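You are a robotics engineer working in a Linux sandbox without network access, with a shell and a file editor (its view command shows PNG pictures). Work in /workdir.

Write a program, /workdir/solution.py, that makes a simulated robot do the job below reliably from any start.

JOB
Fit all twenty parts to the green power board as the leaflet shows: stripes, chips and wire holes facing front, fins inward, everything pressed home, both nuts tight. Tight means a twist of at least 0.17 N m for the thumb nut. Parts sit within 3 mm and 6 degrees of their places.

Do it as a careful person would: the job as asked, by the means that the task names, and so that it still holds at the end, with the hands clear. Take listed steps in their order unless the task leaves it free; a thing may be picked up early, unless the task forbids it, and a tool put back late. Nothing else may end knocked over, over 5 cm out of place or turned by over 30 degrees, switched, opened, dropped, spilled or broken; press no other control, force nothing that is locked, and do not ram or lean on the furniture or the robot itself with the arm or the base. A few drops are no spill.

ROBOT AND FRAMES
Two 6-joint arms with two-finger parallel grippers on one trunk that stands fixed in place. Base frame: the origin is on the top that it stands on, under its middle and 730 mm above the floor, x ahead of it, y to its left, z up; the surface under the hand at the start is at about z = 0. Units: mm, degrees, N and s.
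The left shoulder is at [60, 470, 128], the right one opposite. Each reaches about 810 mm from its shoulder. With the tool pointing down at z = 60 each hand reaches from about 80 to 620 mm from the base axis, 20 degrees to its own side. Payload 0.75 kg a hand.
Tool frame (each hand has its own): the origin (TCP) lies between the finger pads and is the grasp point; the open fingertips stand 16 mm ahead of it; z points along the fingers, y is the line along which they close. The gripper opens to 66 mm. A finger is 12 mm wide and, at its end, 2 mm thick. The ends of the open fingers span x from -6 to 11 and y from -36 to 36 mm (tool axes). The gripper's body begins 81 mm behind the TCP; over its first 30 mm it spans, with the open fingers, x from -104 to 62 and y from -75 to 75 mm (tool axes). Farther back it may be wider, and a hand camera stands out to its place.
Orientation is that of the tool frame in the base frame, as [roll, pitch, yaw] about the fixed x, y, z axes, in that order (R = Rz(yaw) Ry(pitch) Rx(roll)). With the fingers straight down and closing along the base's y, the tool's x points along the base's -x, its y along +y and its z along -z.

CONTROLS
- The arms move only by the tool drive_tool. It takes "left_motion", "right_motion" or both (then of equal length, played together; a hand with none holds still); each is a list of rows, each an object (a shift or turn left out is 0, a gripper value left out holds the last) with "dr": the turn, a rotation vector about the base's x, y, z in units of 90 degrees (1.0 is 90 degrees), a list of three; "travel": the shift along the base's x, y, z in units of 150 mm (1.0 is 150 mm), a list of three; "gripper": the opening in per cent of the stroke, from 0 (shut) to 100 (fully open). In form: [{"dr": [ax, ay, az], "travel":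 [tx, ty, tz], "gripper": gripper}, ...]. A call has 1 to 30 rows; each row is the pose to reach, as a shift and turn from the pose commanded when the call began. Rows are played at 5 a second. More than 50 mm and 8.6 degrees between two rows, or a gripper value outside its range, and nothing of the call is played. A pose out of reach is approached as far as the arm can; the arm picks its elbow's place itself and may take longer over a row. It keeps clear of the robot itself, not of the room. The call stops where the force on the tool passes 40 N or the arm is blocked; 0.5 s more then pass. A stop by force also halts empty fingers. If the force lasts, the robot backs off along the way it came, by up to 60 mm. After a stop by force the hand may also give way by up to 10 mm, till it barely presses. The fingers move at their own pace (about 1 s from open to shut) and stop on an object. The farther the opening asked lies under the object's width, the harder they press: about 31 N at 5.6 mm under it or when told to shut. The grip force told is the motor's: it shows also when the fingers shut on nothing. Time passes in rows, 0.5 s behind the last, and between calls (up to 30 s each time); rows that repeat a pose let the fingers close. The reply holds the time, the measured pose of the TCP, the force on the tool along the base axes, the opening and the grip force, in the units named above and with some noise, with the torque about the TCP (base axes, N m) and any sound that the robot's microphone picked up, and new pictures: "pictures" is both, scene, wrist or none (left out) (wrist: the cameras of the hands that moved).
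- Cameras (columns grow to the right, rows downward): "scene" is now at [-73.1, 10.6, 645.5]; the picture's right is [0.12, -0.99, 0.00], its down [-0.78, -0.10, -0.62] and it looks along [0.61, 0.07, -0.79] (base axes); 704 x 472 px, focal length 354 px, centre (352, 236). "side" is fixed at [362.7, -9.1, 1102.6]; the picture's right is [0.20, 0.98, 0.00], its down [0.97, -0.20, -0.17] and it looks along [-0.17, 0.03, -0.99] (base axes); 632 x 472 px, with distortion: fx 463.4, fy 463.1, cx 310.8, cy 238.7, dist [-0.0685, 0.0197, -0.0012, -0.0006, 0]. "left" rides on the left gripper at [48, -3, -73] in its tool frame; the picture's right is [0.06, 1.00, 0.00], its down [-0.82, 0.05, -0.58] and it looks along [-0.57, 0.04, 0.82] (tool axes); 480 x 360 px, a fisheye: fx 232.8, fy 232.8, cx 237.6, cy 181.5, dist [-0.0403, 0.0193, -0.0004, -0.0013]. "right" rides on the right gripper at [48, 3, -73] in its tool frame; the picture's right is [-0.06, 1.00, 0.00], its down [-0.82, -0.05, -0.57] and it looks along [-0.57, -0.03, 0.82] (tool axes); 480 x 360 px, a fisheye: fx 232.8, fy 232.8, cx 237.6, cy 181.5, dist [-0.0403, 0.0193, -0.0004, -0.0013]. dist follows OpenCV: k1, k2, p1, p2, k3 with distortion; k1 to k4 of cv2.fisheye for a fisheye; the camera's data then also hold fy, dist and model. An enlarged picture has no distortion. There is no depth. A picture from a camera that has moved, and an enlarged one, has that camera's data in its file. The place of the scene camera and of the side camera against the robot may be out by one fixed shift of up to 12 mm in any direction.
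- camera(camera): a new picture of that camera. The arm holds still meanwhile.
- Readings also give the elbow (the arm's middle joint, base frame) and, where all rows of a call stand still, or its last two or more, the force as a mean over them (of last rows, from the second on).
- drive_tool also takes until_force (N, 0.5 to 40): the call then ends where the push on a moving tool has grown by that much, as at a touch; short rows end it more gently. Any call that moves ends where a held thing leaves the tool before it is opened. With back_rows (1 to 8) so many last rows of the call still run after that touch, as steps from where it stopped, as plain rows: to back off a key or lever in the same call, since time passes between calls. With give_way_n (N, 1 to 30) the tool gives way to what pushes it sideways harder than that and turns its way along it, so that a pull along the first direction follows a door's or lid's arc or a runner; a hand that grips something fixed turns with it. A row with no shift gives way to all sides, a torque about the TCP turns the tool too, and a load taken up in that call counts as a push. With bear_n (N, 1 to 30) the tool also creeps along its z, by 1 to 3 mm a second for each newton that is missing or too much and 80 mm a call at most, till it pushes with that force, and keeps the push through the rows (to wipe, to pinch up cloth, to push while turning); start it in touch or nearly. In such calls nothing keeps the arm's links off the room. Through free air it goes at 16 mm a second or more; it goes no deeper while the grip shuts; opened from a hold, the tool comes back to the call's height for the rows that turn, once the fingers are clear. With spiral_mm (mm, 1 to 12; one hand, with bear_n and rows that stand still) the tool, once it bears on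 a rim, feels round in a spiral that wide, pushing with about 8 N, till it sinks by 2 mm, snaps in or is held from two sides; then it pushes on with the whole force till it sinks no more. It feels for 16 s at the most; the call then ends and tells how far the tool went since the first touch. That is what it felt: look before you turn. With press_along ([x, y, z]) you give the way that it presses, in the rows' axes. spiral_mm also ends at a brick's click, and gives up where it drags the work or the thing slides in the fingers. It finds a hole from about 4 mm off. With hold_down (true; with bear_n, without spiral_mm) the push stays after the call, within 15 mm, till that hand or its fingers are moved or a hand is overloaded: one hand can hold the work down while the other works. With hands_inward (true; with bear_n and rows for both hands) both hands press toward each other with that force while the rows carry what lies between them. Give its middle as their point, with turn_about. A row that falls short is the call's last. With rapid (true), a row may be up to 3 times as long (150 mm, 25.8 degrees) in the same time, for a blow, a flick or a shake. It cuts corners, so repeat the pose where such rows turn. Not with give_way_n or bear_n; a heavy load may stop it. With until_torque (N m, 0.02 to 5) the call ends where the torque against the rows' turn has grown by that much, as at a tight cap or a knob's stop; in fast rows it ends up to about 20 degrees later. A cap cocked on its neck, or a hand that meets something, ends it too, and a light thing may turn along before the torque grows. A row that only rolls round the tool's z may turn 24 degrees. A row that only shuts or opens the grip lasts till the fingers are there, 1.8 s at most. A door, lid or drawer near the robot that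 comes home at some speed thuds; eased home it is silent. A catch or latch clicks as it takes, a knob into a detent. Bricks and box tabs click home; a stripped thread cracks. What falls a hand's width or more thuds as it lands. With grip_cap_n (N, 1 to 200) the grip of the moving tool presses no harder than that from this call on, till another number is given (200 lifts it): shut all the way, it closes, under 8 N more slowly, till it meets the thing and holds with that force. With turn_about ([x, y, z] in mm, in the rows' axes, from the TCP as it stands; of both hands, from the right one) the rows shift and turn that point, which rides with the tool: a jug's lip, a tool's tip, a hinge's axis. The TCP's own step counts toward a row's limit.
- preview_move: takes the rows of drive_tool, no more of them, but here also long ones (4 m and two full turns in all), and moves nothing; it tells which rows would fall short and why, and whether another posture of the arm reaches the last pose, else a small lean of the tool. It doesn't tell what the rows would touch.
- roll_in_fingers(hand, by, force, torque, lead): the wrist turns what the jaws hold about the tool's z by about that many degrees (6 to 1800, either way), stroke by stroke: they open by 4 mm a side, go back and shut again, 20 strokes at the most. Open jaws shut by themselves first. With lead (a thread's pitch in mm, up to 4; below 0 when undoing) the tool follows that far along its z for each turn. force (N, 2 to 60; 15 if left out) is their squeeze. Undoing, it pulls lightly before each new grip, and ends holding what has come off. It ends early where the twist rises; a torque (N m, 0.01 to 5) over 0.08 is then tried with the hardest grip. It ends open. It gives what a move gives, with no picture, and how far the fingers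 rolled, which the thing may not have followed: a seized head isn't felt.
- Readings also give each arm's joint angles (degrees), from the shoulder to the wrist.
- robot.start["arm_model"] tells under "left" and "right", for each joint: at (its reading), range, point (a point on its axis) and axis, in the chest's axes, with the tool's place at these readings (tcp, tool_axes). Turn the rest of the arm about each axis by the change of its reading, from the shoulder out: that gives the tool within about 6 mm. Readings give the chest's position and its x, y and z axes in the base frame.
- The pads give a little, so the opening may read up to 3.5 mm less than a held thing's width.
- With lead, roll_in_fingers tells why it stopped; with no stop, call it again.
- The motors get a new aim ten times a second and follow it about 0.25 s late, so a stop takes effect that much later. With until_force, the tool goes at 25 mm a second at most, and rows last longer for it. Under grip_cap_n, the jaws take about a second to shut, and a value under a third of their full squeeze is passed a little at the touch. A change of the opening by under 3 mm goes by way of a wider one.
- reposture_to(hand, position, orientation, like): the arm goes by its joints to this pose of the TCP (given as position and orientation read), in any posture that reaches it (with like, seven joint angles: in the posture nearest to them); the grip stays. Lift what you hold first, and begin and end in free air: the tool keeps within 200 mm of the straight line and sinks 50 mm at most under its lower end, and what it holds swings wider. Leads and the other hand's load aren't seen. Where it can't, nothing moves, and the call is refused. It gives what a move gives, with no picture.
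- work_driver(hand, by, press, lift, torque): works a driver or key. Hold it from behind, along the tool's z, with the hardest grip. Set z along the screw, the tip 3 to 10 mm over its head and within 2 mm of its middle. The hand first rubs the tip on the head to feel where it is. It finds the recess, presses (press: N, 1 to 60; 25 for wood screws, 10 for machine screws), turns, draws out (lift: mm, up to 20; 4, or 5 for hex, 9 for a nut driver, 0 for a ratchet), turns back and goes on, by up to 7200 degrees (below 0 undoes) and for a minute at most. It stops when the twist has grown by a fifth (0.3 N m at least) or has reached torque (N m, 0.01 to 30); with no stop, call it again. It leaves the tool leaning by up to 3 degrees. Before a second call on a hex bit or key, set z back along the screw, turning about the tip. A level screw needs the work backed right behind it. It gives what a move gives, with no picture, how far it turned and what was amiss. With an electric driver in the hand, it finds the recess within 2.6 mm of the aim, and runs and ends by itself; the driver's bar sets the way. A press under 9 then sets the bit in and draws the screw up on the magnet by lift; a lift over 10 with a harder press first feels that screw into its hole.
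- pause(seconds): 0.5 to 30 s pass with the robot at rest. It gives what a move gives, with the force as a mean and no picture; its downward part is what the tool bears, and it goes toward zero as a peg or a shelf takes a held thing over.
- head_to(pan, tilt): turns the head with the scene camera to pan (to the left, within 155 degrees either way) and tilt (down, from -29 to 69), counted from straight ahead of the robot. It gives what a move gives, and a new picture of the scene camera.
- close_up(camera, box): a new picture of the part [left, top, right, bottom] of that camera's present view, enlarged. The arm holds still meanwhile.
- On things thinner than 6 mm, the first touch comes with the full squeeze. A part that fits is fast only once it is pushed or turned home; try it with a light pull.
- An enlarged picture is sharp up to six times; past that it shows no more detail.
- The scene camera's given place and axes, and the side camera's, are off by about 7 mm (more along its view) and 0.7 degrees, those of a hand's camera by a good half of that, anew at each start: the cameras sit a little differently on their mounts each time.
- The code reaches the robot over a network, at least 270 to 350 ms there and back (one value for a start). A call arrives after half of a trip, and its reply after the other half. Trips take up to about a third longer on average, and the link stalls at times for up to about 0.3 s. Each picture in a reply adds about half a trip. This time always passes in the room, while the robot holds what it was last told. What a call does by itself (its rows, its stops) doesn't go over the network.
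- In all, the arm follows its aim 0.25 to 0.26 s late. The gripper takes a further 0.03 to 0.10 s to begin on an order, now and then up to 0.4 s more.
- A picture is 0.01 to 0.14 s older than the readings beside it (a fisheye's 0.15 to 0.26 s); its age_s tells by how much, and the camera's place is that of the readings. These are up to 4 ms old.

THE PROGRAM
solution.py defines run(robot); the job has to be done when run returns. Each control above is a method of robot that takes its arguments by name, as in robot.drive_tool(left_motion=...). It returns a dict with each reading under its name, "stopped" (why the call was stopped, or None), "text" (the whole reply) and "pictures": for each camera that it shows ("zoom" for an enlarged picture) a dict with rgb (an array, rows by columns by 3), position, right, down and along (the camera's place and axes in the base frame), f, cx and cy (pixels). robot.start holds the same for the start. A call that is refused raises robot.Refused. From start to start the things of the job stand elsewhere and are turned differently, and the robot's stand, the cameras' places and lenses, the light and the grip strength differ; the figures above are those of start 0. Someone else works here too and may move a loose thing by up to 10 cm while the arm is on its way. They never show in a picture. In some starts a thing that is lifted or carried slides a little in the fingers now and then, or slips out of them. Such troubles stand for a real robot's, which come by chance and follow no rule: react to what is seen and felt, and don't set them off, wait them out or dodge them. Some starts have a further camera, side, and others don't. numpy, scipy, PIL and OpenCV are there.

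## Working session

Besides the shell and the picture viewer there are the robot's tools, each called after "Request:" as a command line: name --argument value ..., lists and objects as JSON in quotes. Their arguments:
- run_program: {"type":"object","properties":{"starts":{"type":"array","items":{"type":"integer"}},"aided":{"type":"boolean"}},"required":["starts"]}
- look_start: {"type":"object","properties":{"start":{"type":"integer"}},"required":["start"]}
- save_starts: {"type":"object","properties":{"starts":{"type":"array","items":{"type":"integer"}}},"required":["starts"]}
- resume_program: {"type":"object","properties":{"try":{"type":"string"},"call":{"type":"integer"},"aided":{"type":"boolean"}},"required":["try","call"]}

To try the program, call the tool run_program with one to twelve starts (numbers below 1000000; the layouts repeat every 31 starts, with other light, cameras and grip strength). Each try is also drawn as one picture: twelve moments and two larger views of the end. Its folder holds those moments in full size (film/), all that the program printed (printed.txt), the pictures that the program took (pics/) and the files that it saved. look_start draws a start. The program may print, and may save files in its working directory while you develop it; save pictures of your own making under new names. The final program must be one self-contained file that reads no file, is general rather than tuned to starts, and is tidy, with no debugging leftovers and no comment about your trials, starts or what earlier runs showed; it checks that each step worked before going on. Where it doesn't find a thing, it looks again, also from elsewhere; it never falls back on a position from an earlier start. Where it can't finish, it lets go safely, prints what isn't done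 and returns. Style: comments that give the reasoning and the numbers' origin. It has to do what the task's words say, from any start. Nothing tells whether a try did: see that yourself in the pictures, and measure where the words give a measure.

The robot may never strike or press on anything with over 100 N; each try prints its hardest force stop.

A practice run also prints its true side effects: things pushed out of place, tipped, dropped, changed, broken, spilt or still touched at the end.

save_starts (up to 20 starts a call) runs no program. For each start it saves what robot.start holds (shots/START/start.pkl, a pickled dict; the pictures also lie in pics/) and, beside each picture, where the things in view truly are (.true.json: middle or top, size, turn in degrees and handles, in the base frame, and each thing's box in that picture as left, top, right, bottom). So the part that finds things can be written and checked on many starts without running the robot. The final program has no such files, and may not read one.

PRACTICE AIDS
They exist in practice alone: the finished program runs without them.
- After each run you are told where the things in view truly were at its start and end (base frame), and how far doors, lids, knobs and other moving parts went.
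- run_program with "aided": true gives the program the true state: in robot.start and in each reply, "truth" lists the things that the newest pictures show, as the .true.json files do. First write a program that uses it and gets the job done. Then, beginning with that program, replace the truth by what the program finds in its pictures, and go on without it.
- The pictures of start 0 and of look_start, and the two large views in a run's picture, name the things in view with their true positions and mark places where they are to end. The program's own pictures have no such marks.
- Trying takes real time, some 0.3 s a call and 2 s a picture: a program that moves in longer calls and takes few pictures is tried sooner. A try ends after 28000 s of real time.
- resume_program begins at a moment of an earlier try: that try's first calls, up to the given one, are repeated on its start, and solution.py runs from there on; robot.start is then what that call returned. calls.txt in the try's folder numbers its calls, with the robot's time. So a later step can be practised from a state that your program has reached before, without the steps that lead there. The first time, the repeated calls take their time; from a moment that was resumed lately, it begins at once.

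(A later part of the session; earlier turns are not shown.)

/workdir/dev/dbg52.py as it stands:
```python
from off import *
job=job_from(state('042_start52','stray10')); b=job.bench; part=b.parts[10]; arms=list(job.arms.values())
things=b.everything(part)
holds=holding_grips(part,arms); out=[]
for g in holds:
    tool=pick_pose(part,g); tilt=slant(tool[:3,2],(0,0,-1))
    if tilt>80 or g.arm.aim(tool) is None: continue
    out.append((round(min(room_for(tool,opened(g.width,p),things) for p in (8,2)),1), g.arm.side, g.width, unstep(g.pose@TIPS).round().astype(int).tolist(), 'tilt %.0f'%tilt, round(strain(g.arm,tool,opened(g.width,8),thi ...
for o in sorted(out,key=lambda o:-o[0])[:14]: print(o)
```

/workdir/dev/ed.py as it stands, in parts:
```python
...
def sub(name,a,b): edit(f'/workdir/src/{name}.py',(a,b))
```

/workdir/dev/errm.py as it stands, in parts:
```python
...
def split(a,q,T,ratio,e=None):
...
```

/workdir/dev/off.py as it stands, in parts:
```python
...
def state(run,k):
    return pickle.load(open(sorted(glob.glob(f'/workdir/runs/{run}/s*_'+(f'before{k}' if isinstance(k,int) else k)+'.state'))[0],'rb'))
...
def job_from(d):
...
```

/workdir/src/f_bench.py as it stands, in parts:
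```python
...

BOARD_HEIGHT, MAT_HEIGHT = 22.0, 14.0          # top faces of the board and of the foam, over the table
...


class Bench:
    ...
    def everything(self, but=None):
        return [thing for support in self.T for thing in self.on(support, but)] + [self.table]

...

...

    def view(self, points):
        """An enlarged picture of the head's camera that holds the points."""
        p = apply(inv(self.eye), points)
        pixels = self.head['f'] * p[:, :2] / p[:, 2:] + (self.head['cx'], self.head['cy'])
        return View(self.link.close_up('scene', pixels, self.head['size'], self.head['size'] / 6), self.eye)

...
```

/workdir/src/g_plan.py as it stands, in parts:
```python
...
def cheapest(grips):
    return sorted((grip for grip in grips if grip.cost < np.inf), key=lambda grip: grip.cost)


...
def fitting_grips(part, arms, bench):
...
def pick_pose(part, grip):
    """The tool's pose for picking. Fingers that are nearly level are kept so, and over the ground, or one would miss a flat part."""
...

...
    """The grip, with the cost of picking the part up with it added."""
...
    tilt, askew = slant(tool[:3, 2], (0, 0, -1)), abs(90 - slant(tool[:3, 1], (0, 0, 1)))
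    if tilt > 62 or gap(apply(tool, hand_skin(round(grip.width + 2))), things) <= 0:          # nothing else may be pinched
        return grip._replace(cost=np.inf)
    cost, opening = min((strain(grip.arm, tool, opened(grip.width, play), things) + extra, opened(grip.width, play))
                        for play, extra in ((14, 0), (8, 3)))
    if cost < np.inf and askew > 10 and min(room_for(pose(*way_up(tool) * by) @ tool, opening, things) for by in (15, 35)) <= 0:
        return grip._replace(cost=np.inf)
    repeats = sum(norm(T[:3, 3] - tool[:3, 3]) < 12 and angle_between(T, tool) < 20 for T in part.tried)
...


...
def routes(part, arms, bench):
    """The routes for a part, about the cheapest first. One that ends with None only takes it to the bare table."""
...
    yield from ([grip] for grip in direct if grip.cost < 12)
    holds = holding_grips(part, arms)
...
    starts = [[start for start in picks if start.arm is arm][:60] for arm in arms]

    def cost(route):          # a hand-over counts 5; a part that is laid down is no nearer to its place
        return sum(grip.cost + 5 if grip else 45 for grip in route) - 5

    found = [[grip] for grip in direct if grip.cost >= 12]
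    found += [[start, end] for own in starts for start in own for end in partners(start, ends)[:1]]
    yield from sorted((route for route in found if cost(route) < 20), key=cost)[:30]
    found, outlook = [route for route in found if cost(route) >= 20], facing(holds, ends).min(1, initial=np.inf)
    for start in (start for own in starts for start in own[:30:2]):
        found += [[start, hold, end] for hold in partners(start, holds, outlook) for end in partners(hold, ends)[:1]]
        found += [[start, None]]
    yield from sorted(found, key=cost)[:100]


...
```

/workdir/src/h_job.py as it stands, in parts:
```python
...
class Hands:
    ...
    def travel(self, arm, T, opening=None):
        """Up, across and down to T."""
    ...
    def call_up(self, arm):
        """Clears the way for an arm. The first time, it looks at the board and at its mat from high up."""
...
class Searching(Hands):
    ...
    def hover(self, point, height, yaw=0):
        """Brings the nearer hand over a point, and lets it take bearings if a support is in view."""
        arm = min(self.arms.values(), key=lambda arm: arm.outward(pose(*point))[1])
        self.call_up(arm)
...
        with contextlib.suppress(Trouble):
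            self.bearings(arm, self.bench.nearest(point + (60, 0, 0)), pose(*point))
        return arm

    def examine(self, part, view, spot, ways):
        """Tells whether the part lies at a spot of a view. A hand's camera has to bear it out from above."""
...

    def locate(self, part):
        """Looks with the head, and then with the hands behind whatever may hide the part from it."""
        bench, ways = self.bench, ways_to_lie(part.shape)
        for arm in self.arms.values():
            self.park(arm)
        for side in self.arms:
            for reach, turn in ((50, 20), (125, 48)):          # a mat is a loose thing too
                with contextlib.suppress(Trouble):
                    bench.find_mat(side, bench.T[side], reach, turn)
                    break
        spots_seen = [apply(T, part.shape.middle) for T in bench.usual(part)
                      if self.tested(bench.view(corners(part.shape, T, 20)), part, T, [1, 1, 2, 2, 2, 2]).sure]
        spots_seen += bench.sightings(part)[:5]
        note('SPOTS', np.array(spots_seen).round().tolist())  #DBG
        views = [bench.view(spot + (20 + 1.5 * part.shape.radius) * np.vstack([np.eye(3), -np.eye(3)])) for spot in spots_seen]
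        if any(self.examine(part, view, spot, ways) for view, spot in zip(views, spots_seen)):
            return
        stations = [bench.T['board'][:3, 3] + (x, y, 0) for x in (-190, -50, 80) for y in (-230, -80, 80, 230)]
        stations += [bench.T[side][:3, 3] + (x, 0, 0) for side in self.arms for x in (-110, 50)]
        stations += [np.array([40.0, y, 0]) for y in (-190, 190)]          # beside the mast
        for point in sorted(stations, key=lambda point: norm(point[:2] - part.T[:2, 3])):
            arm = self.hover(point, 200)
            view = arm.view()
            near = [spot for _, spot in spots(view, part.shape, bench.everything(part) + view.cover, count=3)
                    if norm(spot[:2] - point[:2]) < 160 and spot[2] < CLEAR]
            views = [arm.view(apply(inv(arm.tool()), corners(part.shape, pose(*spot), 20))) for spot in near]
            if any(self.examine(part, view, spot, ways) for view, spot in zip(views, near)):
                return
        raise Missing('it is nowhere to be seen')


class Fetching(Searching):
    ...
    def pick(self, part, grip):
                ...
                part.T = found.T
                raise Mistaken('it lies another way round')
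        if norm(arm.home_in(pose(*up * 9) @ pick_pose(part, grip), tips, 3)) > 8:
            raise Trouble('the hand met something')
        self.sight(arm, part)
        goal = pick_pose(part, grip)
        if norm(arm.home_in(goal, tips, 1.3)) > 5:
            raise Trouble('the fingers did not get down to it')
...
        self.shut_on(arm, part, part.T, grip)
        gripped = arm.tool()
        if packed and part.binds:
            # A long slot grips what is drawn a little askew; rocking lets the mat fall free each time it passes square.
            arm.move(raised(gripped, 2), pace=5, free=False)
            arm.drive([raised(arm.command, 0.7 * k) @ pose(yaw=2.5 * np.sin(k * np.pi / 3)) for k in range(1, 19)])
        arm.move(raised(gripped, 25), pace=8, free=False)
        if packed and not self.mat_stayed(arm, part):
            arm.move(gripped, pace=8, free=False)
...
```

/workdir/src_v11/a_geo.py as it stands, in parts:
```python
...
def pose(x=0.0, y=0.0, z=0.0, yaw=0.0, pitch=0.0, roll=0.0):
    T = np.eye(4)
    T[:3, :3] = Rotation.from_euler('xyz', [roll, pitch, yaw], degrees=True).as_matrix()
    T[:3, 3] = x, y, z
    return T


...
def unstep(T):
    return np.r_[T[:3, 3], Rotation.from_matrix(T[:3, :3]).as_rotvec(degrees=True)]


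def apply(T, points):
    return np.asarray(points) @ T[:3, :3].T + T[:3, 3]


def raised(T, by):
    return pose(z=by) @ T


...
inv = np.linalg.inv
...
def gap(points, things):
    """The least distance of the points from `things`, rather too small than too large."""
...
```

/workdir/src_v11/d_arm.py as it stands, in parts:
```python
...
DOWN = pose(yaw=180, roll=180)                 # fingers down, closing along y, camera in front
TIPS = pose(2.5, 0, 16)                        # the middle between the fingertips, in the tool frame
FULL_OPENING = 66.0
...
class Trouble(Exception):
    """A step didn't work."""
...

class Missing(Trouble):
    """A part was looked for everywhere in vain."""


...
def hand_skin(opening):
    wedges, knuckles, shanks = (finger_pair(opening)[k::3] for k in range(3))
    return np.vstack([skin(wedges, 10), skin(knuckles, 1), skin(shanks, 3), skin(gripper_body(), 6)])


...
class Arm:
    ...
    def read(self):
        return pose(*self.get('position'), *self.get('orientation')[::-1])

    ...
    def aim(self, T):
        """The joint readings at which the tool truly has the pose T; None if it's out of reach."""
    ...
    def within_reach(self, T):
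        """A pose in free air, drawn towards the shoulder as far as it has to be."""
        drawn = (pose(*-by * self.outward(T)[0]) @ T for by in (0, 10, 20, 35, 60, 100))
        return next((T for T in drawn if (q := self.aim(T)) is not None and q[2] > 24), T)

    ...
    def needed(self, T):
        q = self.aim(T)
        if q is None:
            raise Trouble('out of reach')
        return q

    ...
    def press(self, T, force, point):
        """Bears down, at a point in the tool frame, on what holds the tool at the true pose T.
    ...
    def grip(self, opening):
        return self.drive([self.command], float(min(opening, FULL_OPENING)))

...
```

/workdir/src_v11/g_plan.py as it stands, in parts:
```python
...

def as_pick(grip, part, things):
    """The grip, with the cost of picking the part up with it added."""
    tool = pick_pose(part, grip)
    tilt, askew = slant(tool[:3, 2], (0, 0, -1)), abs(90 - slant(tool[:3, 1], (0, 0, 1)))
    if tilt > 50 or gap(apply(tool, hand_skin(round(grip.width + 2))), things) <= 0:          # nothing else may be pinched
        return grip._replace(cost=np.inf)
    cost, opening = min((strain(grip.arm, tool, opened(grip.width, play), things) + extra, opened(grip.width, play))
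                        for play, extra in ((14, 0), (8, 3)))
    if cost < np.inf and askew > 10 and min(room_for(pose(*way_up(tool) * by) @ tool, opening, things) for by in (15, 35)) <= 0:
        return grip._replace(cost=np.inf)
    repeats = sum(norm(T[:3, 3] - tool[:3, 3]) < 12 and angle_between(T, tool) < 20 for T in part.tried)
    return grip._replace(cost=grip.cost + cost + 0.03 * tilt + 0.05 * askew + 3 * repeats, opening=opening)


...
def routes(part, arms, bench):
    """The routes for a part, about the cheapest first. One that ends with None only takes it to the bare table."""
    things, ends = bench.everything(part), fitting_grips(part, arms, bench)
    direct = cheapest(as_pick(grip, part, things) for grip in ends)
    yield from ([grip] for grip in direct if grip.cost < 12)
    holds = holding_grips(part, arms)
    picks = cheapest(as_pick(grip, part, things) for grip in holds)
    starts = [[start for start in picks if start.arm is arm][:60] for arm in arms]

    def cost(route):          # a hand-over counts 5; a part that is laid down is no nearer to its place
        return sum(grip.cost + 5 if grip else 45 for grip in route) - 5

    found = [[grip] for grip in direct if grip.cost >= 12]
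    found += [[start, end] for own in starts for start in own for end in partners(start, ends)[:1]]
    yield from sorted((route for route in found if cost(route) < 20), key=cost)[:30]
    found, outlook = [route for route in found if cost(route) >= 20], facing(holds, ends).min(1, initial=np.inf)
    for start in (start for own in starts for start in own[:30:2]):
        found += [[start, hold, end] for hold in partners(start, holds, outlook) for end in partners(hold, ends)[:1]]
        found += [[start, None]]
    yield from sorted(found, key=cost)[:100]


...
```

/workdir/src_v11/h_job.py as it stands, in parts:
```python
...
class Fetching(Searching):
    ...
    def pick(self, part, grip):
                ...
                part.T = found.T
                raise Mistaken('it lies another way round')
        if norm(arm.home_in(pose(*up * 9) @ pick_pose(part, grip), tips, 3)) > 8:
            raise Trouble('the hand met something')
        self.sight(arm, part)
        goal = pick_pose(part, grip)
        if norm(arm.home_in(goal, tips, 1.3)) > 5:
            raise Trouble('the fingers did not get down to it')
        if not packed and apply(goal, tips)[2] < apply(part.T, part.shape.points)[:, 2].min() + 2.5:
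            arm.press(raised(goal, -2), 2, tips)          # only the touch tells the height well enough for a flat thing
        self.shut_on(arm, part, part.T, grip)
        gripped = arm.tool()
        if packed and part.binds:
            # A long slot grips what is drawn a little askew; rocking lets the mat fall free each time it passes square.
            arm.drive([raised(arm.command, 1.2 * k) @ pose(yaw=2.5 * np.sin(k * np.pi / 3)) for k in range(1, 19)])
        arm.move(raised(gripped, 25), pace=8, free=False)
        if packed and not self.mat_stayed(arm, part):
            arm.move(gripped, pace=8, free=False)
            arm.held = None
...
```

```bash
cd /workdir/dev; cat ed.py; cat ../exp/drop.py; cat > edit1.py <<'E'
from ed import *
sub('f_bench', '''    def view(self, points):
        """An enlarged picture of the head's camera that holds the points."""''', '''    def overhang(self, points):
        """How far the points reach into the room where the leaflet may stand."""
        x, y, z = apply(inv(self.T['board']), points).T
        return np.max(x - LEAFLET - LEAFLET_LEAN * (z + BOARD_HEIGHT), where=np.abs(y) < 300, initial=0)

    def view(self, points):
        """An enlarged picture of the head's camera that holds the points."""''')
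sub('f_bench', '''# top faces of the board and of the foam, over the table
''', '''# top faces of the board and of the foam, over the table
LEAFLET, LEAFLET_LEAN = 145.0, 0.67            # its foot stands about this far behind the board's middle; it leans 34 degrees back
''')
sub('g_plan', '''def as_pick(grip, part, things):
    """The grip, with the cost of picking the part up with it added."""
    tool = pick_pose(part, grip)
''', '''def as_pick(grip, part, bench):
    """The grip, with the cost of picking the part up with it added."""
    tool, things = pick_pose(part, grip), bench.everything(part)
''')
sub('g_plan', 'if tilt > 50 or gap(', 'if tilt > 62 or gap(')
sub('g_plan', '''    return grip._replace(cost=grip.cost + cost + 0.03 * tilt + 0.05 * askew + 3 * repeats, opening=opening)''',
'''    cost += 0.03 * tilt + max(0, tilt - 50) + 0.05 * askew + 0.3 * bench.overhang(apply(tool, hand_skin(opening))) + 3 * repeats
    return grip._replace(cost=grip.cost + cost, opening=opening)''')
sub('g_plan', '''    things, ends = bench.everything(part), fitting_grips(part, arms, bench)
    direct = cheapest(as_pick(grip, part, things) for grip in ends)''', '''    ends = fitting_grips(part, arms, bench)
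    direct = cheapest(as_pick(grip, part, bench) for grip in ends)''')
sub('g_plan', 'picks = cheapest(as_pick(grip, part, things) for grip in holds)', 'picks = cheapest(as_pick(grip, part, bench) for grip in holds)')
sub('h_job', '''        self.call_up(arm)
        self.travel(arm, pose(*point[:2], height, yaw) @ DOWN, FULL_OPENING)
''', '''        self.call_up(arm)
        # The camera looks ahead, so the hand can stay in front of the leaflet.
        self.travel(arm, pose(min(point[0], self.bench.T['board'][0, 3] + LEAFLET), point[1], height, yaw) @ DOWN, FULL_OPENING)
''')
sub('h_job', '''        if not packed and apply(goal, tips)[2] < apply(part.T, part.shape.points)[:, 2].min() + 2.5:
            arm.press(raised(goal, -2), 2, tips)          # only the touch tells the height well enough for a flat thing
''', '''        heights = apply(part.T, part.shape.points)[:, 2] - apply(goal, tips)[2]
        if not packed and (heights.min() > -2.5 or np.ptp(heights) < 12):
            arm.press(raised(goal, heights.min() - 1.5), 2, tips)          # only the touch tells the height well enough for a flat thing
''')
E
python edit1.py; python dbg52.py >/dev/null; cat > t52.py <<'E'
from off import *
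import time
job=job_from(state('042_start52','stray10')); b=job.bench; part=b.parts[10]; arms=list(job.arms.values())
t=time.time()
for r in itertools.islice(routes(part,arms,b),5): print([g and (g.arm.side,round(g.cost,1),g.width) for g in r], round(time.time()-t,1))
# reach of hover points
for x in (450,500,530):
    print(x,[ (y, job.arms['left'].aim(job.arms['left'].within_reach(pose(x,y,130)@DOWN)) is not None) for y in (0,30,60,100)])
E
python t52.py
```

```text
def edit(f,*pairs):
    s=open(f).read()
    for a,b in pairs:
        assert s.count(a)==1,(f,a,s.count(a))
        s=s.replace(a,b)
    open(f,'w').write(s)
def between(f,a,b,new):
    s=open(f).read(); i=s.index(a); j=s.index(b,i); open(f,'w').write(s[:i]+new+s[j:])
def sub(name,a,b): edit(f'/workdir/src/{name}.py',(a,b))
PLAN = {31: [(0, .5), (9, .3)], 32: [(7, .1), (6, .5)], 33: [(7, .8), (10, .85)], 34: [(6, 0), (7, .45)], 35: [(18, .4), (9, .7)], 36: [(13, .6), (2, .2)], 37: [(5, .3), (16, .2)], 38: [(19, .3), (10, 0)], 39: [(1, .7), (8, .8)], 40: [(7, 0), (9, .5)], 41: [(6, .9), (11, .8)], 42: [(9, .1), (4, .8)]}
TRIES = 6


def run(robot):
    import traceback
    job = Job(robot); job.prepare(); DBG.views = True
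    for k, share in PLAN[start_id(robot)]:
        part = job.bench.parts[k]
        try:
            arm = job.fetch(part)
            job.rise(arm)
            T = arm.tool(); way = np.r_[job.bench.place(part)[:2, 3] - T[:2, 3], 0]
            if share: arm.move(pose(*share * way) @ T)
            arm.held = None
            arm.move(pose(*(share * way + 70 * way / norm(way))) @ T, opening=66)
        except Trouble as e:
            note('TROUBLE before', e)
        part.state = 'lost'; note('DROPPED', part.name)
        job.free_hands(); dbg_state(f'dropped{k}', job)
        for attempt in range(TRIES):
            try:
                if k in (11, 12, 13):
                    job.free_hands(); job.locate(part); arm = job.fetch(part)
                    job.travel(arm, job.over_place(arm, part, part.travel + 24)); job.sight_place(arm, part, [1.5, 0.8, 3, 1.5, 3, 1.5])
                else:
                    job.attempt(part)
                print('DONE', DBG.n, part.name); note('DONE', part.name)
                break
            except Trouble as e:
                note('TROUBLE', part.name, e); print('TROUBLE', DBG.n, part.name, e); part.state = 'stray' if isinstance(e, Mistaken) else 'lost'
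            except Exception:
                print(traceback.format_exc()[-600:]); return
    try: job.free_hands()
    except Trouble as e: print(e)
[('right', np.float64(27.1), 41.6), None] 5.6
[('left', np.float64(28.6), 41.6), None] 5.6
450 [(0, True), (30, True), (60, True), (100, True)]
500 [(0, True), (30, True), (60, True), (100, True)]
530 [(0, True), (30, True), (60, True), (100, True)]
```

```bash
cd /workdir/dev; cat > edit2.py <<'E'
from ed import *
sub('d_arm', '''class Missing(Trouble):''', '''class Unreachable(Trouble):
    """A pose lies out of the arm's reach."""


class Missing(Trouble):''')
s=open('/workdir/src/d_arm.py').read(); print(s.count("raise Trouble('out of reach')"))
open('/workdir/src/d_arm.py','w').write(s.replace("raise Trouble('out of reach')","raise Unreachable('out of reach')"))
sub('h_job', '''    def locate(self, part):''', '''    def examine_all(self, part, views, places, ways):
        for view, spot in zip(views, places):
            with contextlib.suppress(Unreachable):
                if self.examine(part, view, spot, ways):
                    return True
        return False

    def locate(self, part):''')
sub('h_job', '''        if any(self.examine(part, view, spot, ways) for view, spot in zip(views, spots_seen)):
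            return
''', '''        if self.examine_all(part, views, spots_seen, ways):
            return
''')
sub('h_job', '''            arm = self.hover(point, 200)
            view = arm.view()
''', '''            try:
                arm = self.hover(point, 200)
            except Unreachable:
                continue
            view = arm.view()
''')
sub('h_job', '''            if any(self.examine(part, view, spot, ways) for view, spot in zip(views, near)):
''', '''            if self.examine_all(part, views, near, ways):
''')
E
python edit2.py; cat > tcards.py <<'E'
from off import *
import time
def show(r): return [g and (g.arm.side[0],round(float(g.cost),1),g.width,unstep(g.pose@TIPS@inv(DOWN)).round().astype(int).tolist()[2:]) for g in r]
for run in [f'041_start{s}' for s in range(12,24)]+[f'042_start{s}' for s in (43,44,45,46,48,49)]:
    for k in (18,19):
        job=job_from(state(run,k)); b=job.bench; part=b.parts[k]; arms=list(job.arms.values())
        for p in b.parts[:k]: p.state='fitted'
        r=next(routes(part,arms,b),None)
        print(run,k,r and show(r))
E
python tcards.py
```

```text
2
041_start12 18 [('r', 0.6, 39.6, [9, 0, 0, 180])]
041_start12 19 [('r', 0.0, 51.6, [9, 0, 0, 0])]
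041_start13 18 [('r', 0.6, 39.6, [9, 0, 0, 180])]
041_start13 19 [('r', 0.0, 51.6, [9, 0, 0, 0])]
041_start14 18 [('r', 0.6, 39.6, [9, 0, 0, 180])]
041_start14 19 [('r', 0.0, 51.6, [9, 0, 0, 0])]
041_start15 18 [('r', 0.6, 39.6, [9, 0, 0, 180])]
041_start15 19 [('r', 0.0, 51.6, [9, 0, 0, 0])]
041_start16 18 [('r', 0.7, 39.6, [9, 0, 0, 180])]
041_start16 19 [('r', 0.0, 51.6, [9, 0, 0, 0])]
041_start17 18 [('r', 0.5, 39.6, [9, 0, 0, 180])]
041_start17 19 [('r', 0.0, 51.6, [9, 0, 0, 0])]
041_start18 18 [('r', 0.6, 39.6, [9, 0, 0, 180])]
041_start18 19 [('r', 0.0, 51.6, [9, 0, 0, 0])]
041_start19 18 [('r', 0.5, 39.6, [9, 0, 0, 180])]
041_start19 19 [('r', 0.0, 51.6, [9, 0, 0, 0])]
041_start20 18 [('r', 0.6, 39.6, [9, 0, 0, 180])]
041_start20 19 [('r', 0.0, 51.6, [9, 0, 0, 0])]
041_start21 18 [('r', 0.6, 39.6, [9, 0, 0, 180])]
041_start21 19 [('r', 0.0, 51.6, [9, 0, 0, 0])]
041_start22 18 [('r', 0.6, 39.6, [9, 0, 0, 180])]
041_start22 19 [('r', 0.0, 51.6, [9, 0, 0, 0])]
041_start23 18 [('r', 0.7, 39.6, [9, 0, 0, 180])]
041_start23 19 [('r', 0.0, 51.6, [9, 0, 0, 0])]
042_start43 18 [('r', 0.6, 39.6, [9, 0, 0, 180])]
042_start43 19 [('r', 0.0, 51.6, [9, 0, 0, 0])]
042_start44 18 [('r', 0.6, 39.6, [9, 0, 0, 180])]
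042_start44 19 [('r', 0.0, 51.6, [9, 0, 0, 0])]
042_start45 18 [('r', 0.6, 39.6, [9, 0, 0, 180])]
042_start45 19 [('r', 0.0, 51.6, [9, 0, 0, 0])]
042_start46 18 [('r', 0.6, 39.6, [9, 0, 0, 180])]
042_start46 19 [('r', 0.0, 51.6, [9, 0, 0, 0])]
042_start48 18 [('r', 0.5, 39.6, [9, 0, 0, 180])]
042_start48 19 [('r', 0.0, 51.6, [9, 0, 0, 0])]
042_start49 18 [('r', 0.6, 39.6, [9, 0, 0, 180])]
042_start49 19 [('r', 0.0, 51.6, [9, 0, 0, 0])]
```

```bash
cd /workdir; python - <<'E'
s=open('exp/drop.py').read().split('\n')
s[0]='PLAN = {31: [(18, .5), (19, .1)], 32: [(18, .1), (19, .5)], 33: [(18, .8), (19, .3)], 34: [(18, 0), (19, .45)], 35: [(18, .4), (19, .7)], 36: [(18, .6), (19, .2)], 37: [(19, .3), (18, .2)], 38: [(19, .35), (18, .3)], 39: [(19, .7), (18, .35)], 40: [(19, 0), (18, .5)], 41: [(19, .9), (18, .25)], 42: [(19, .15), (18, .7)]}'
open('exp/drop.py','w').write('\n'.join(s))
E
python build.py exp/drop.py
```

```text
(no output)
```

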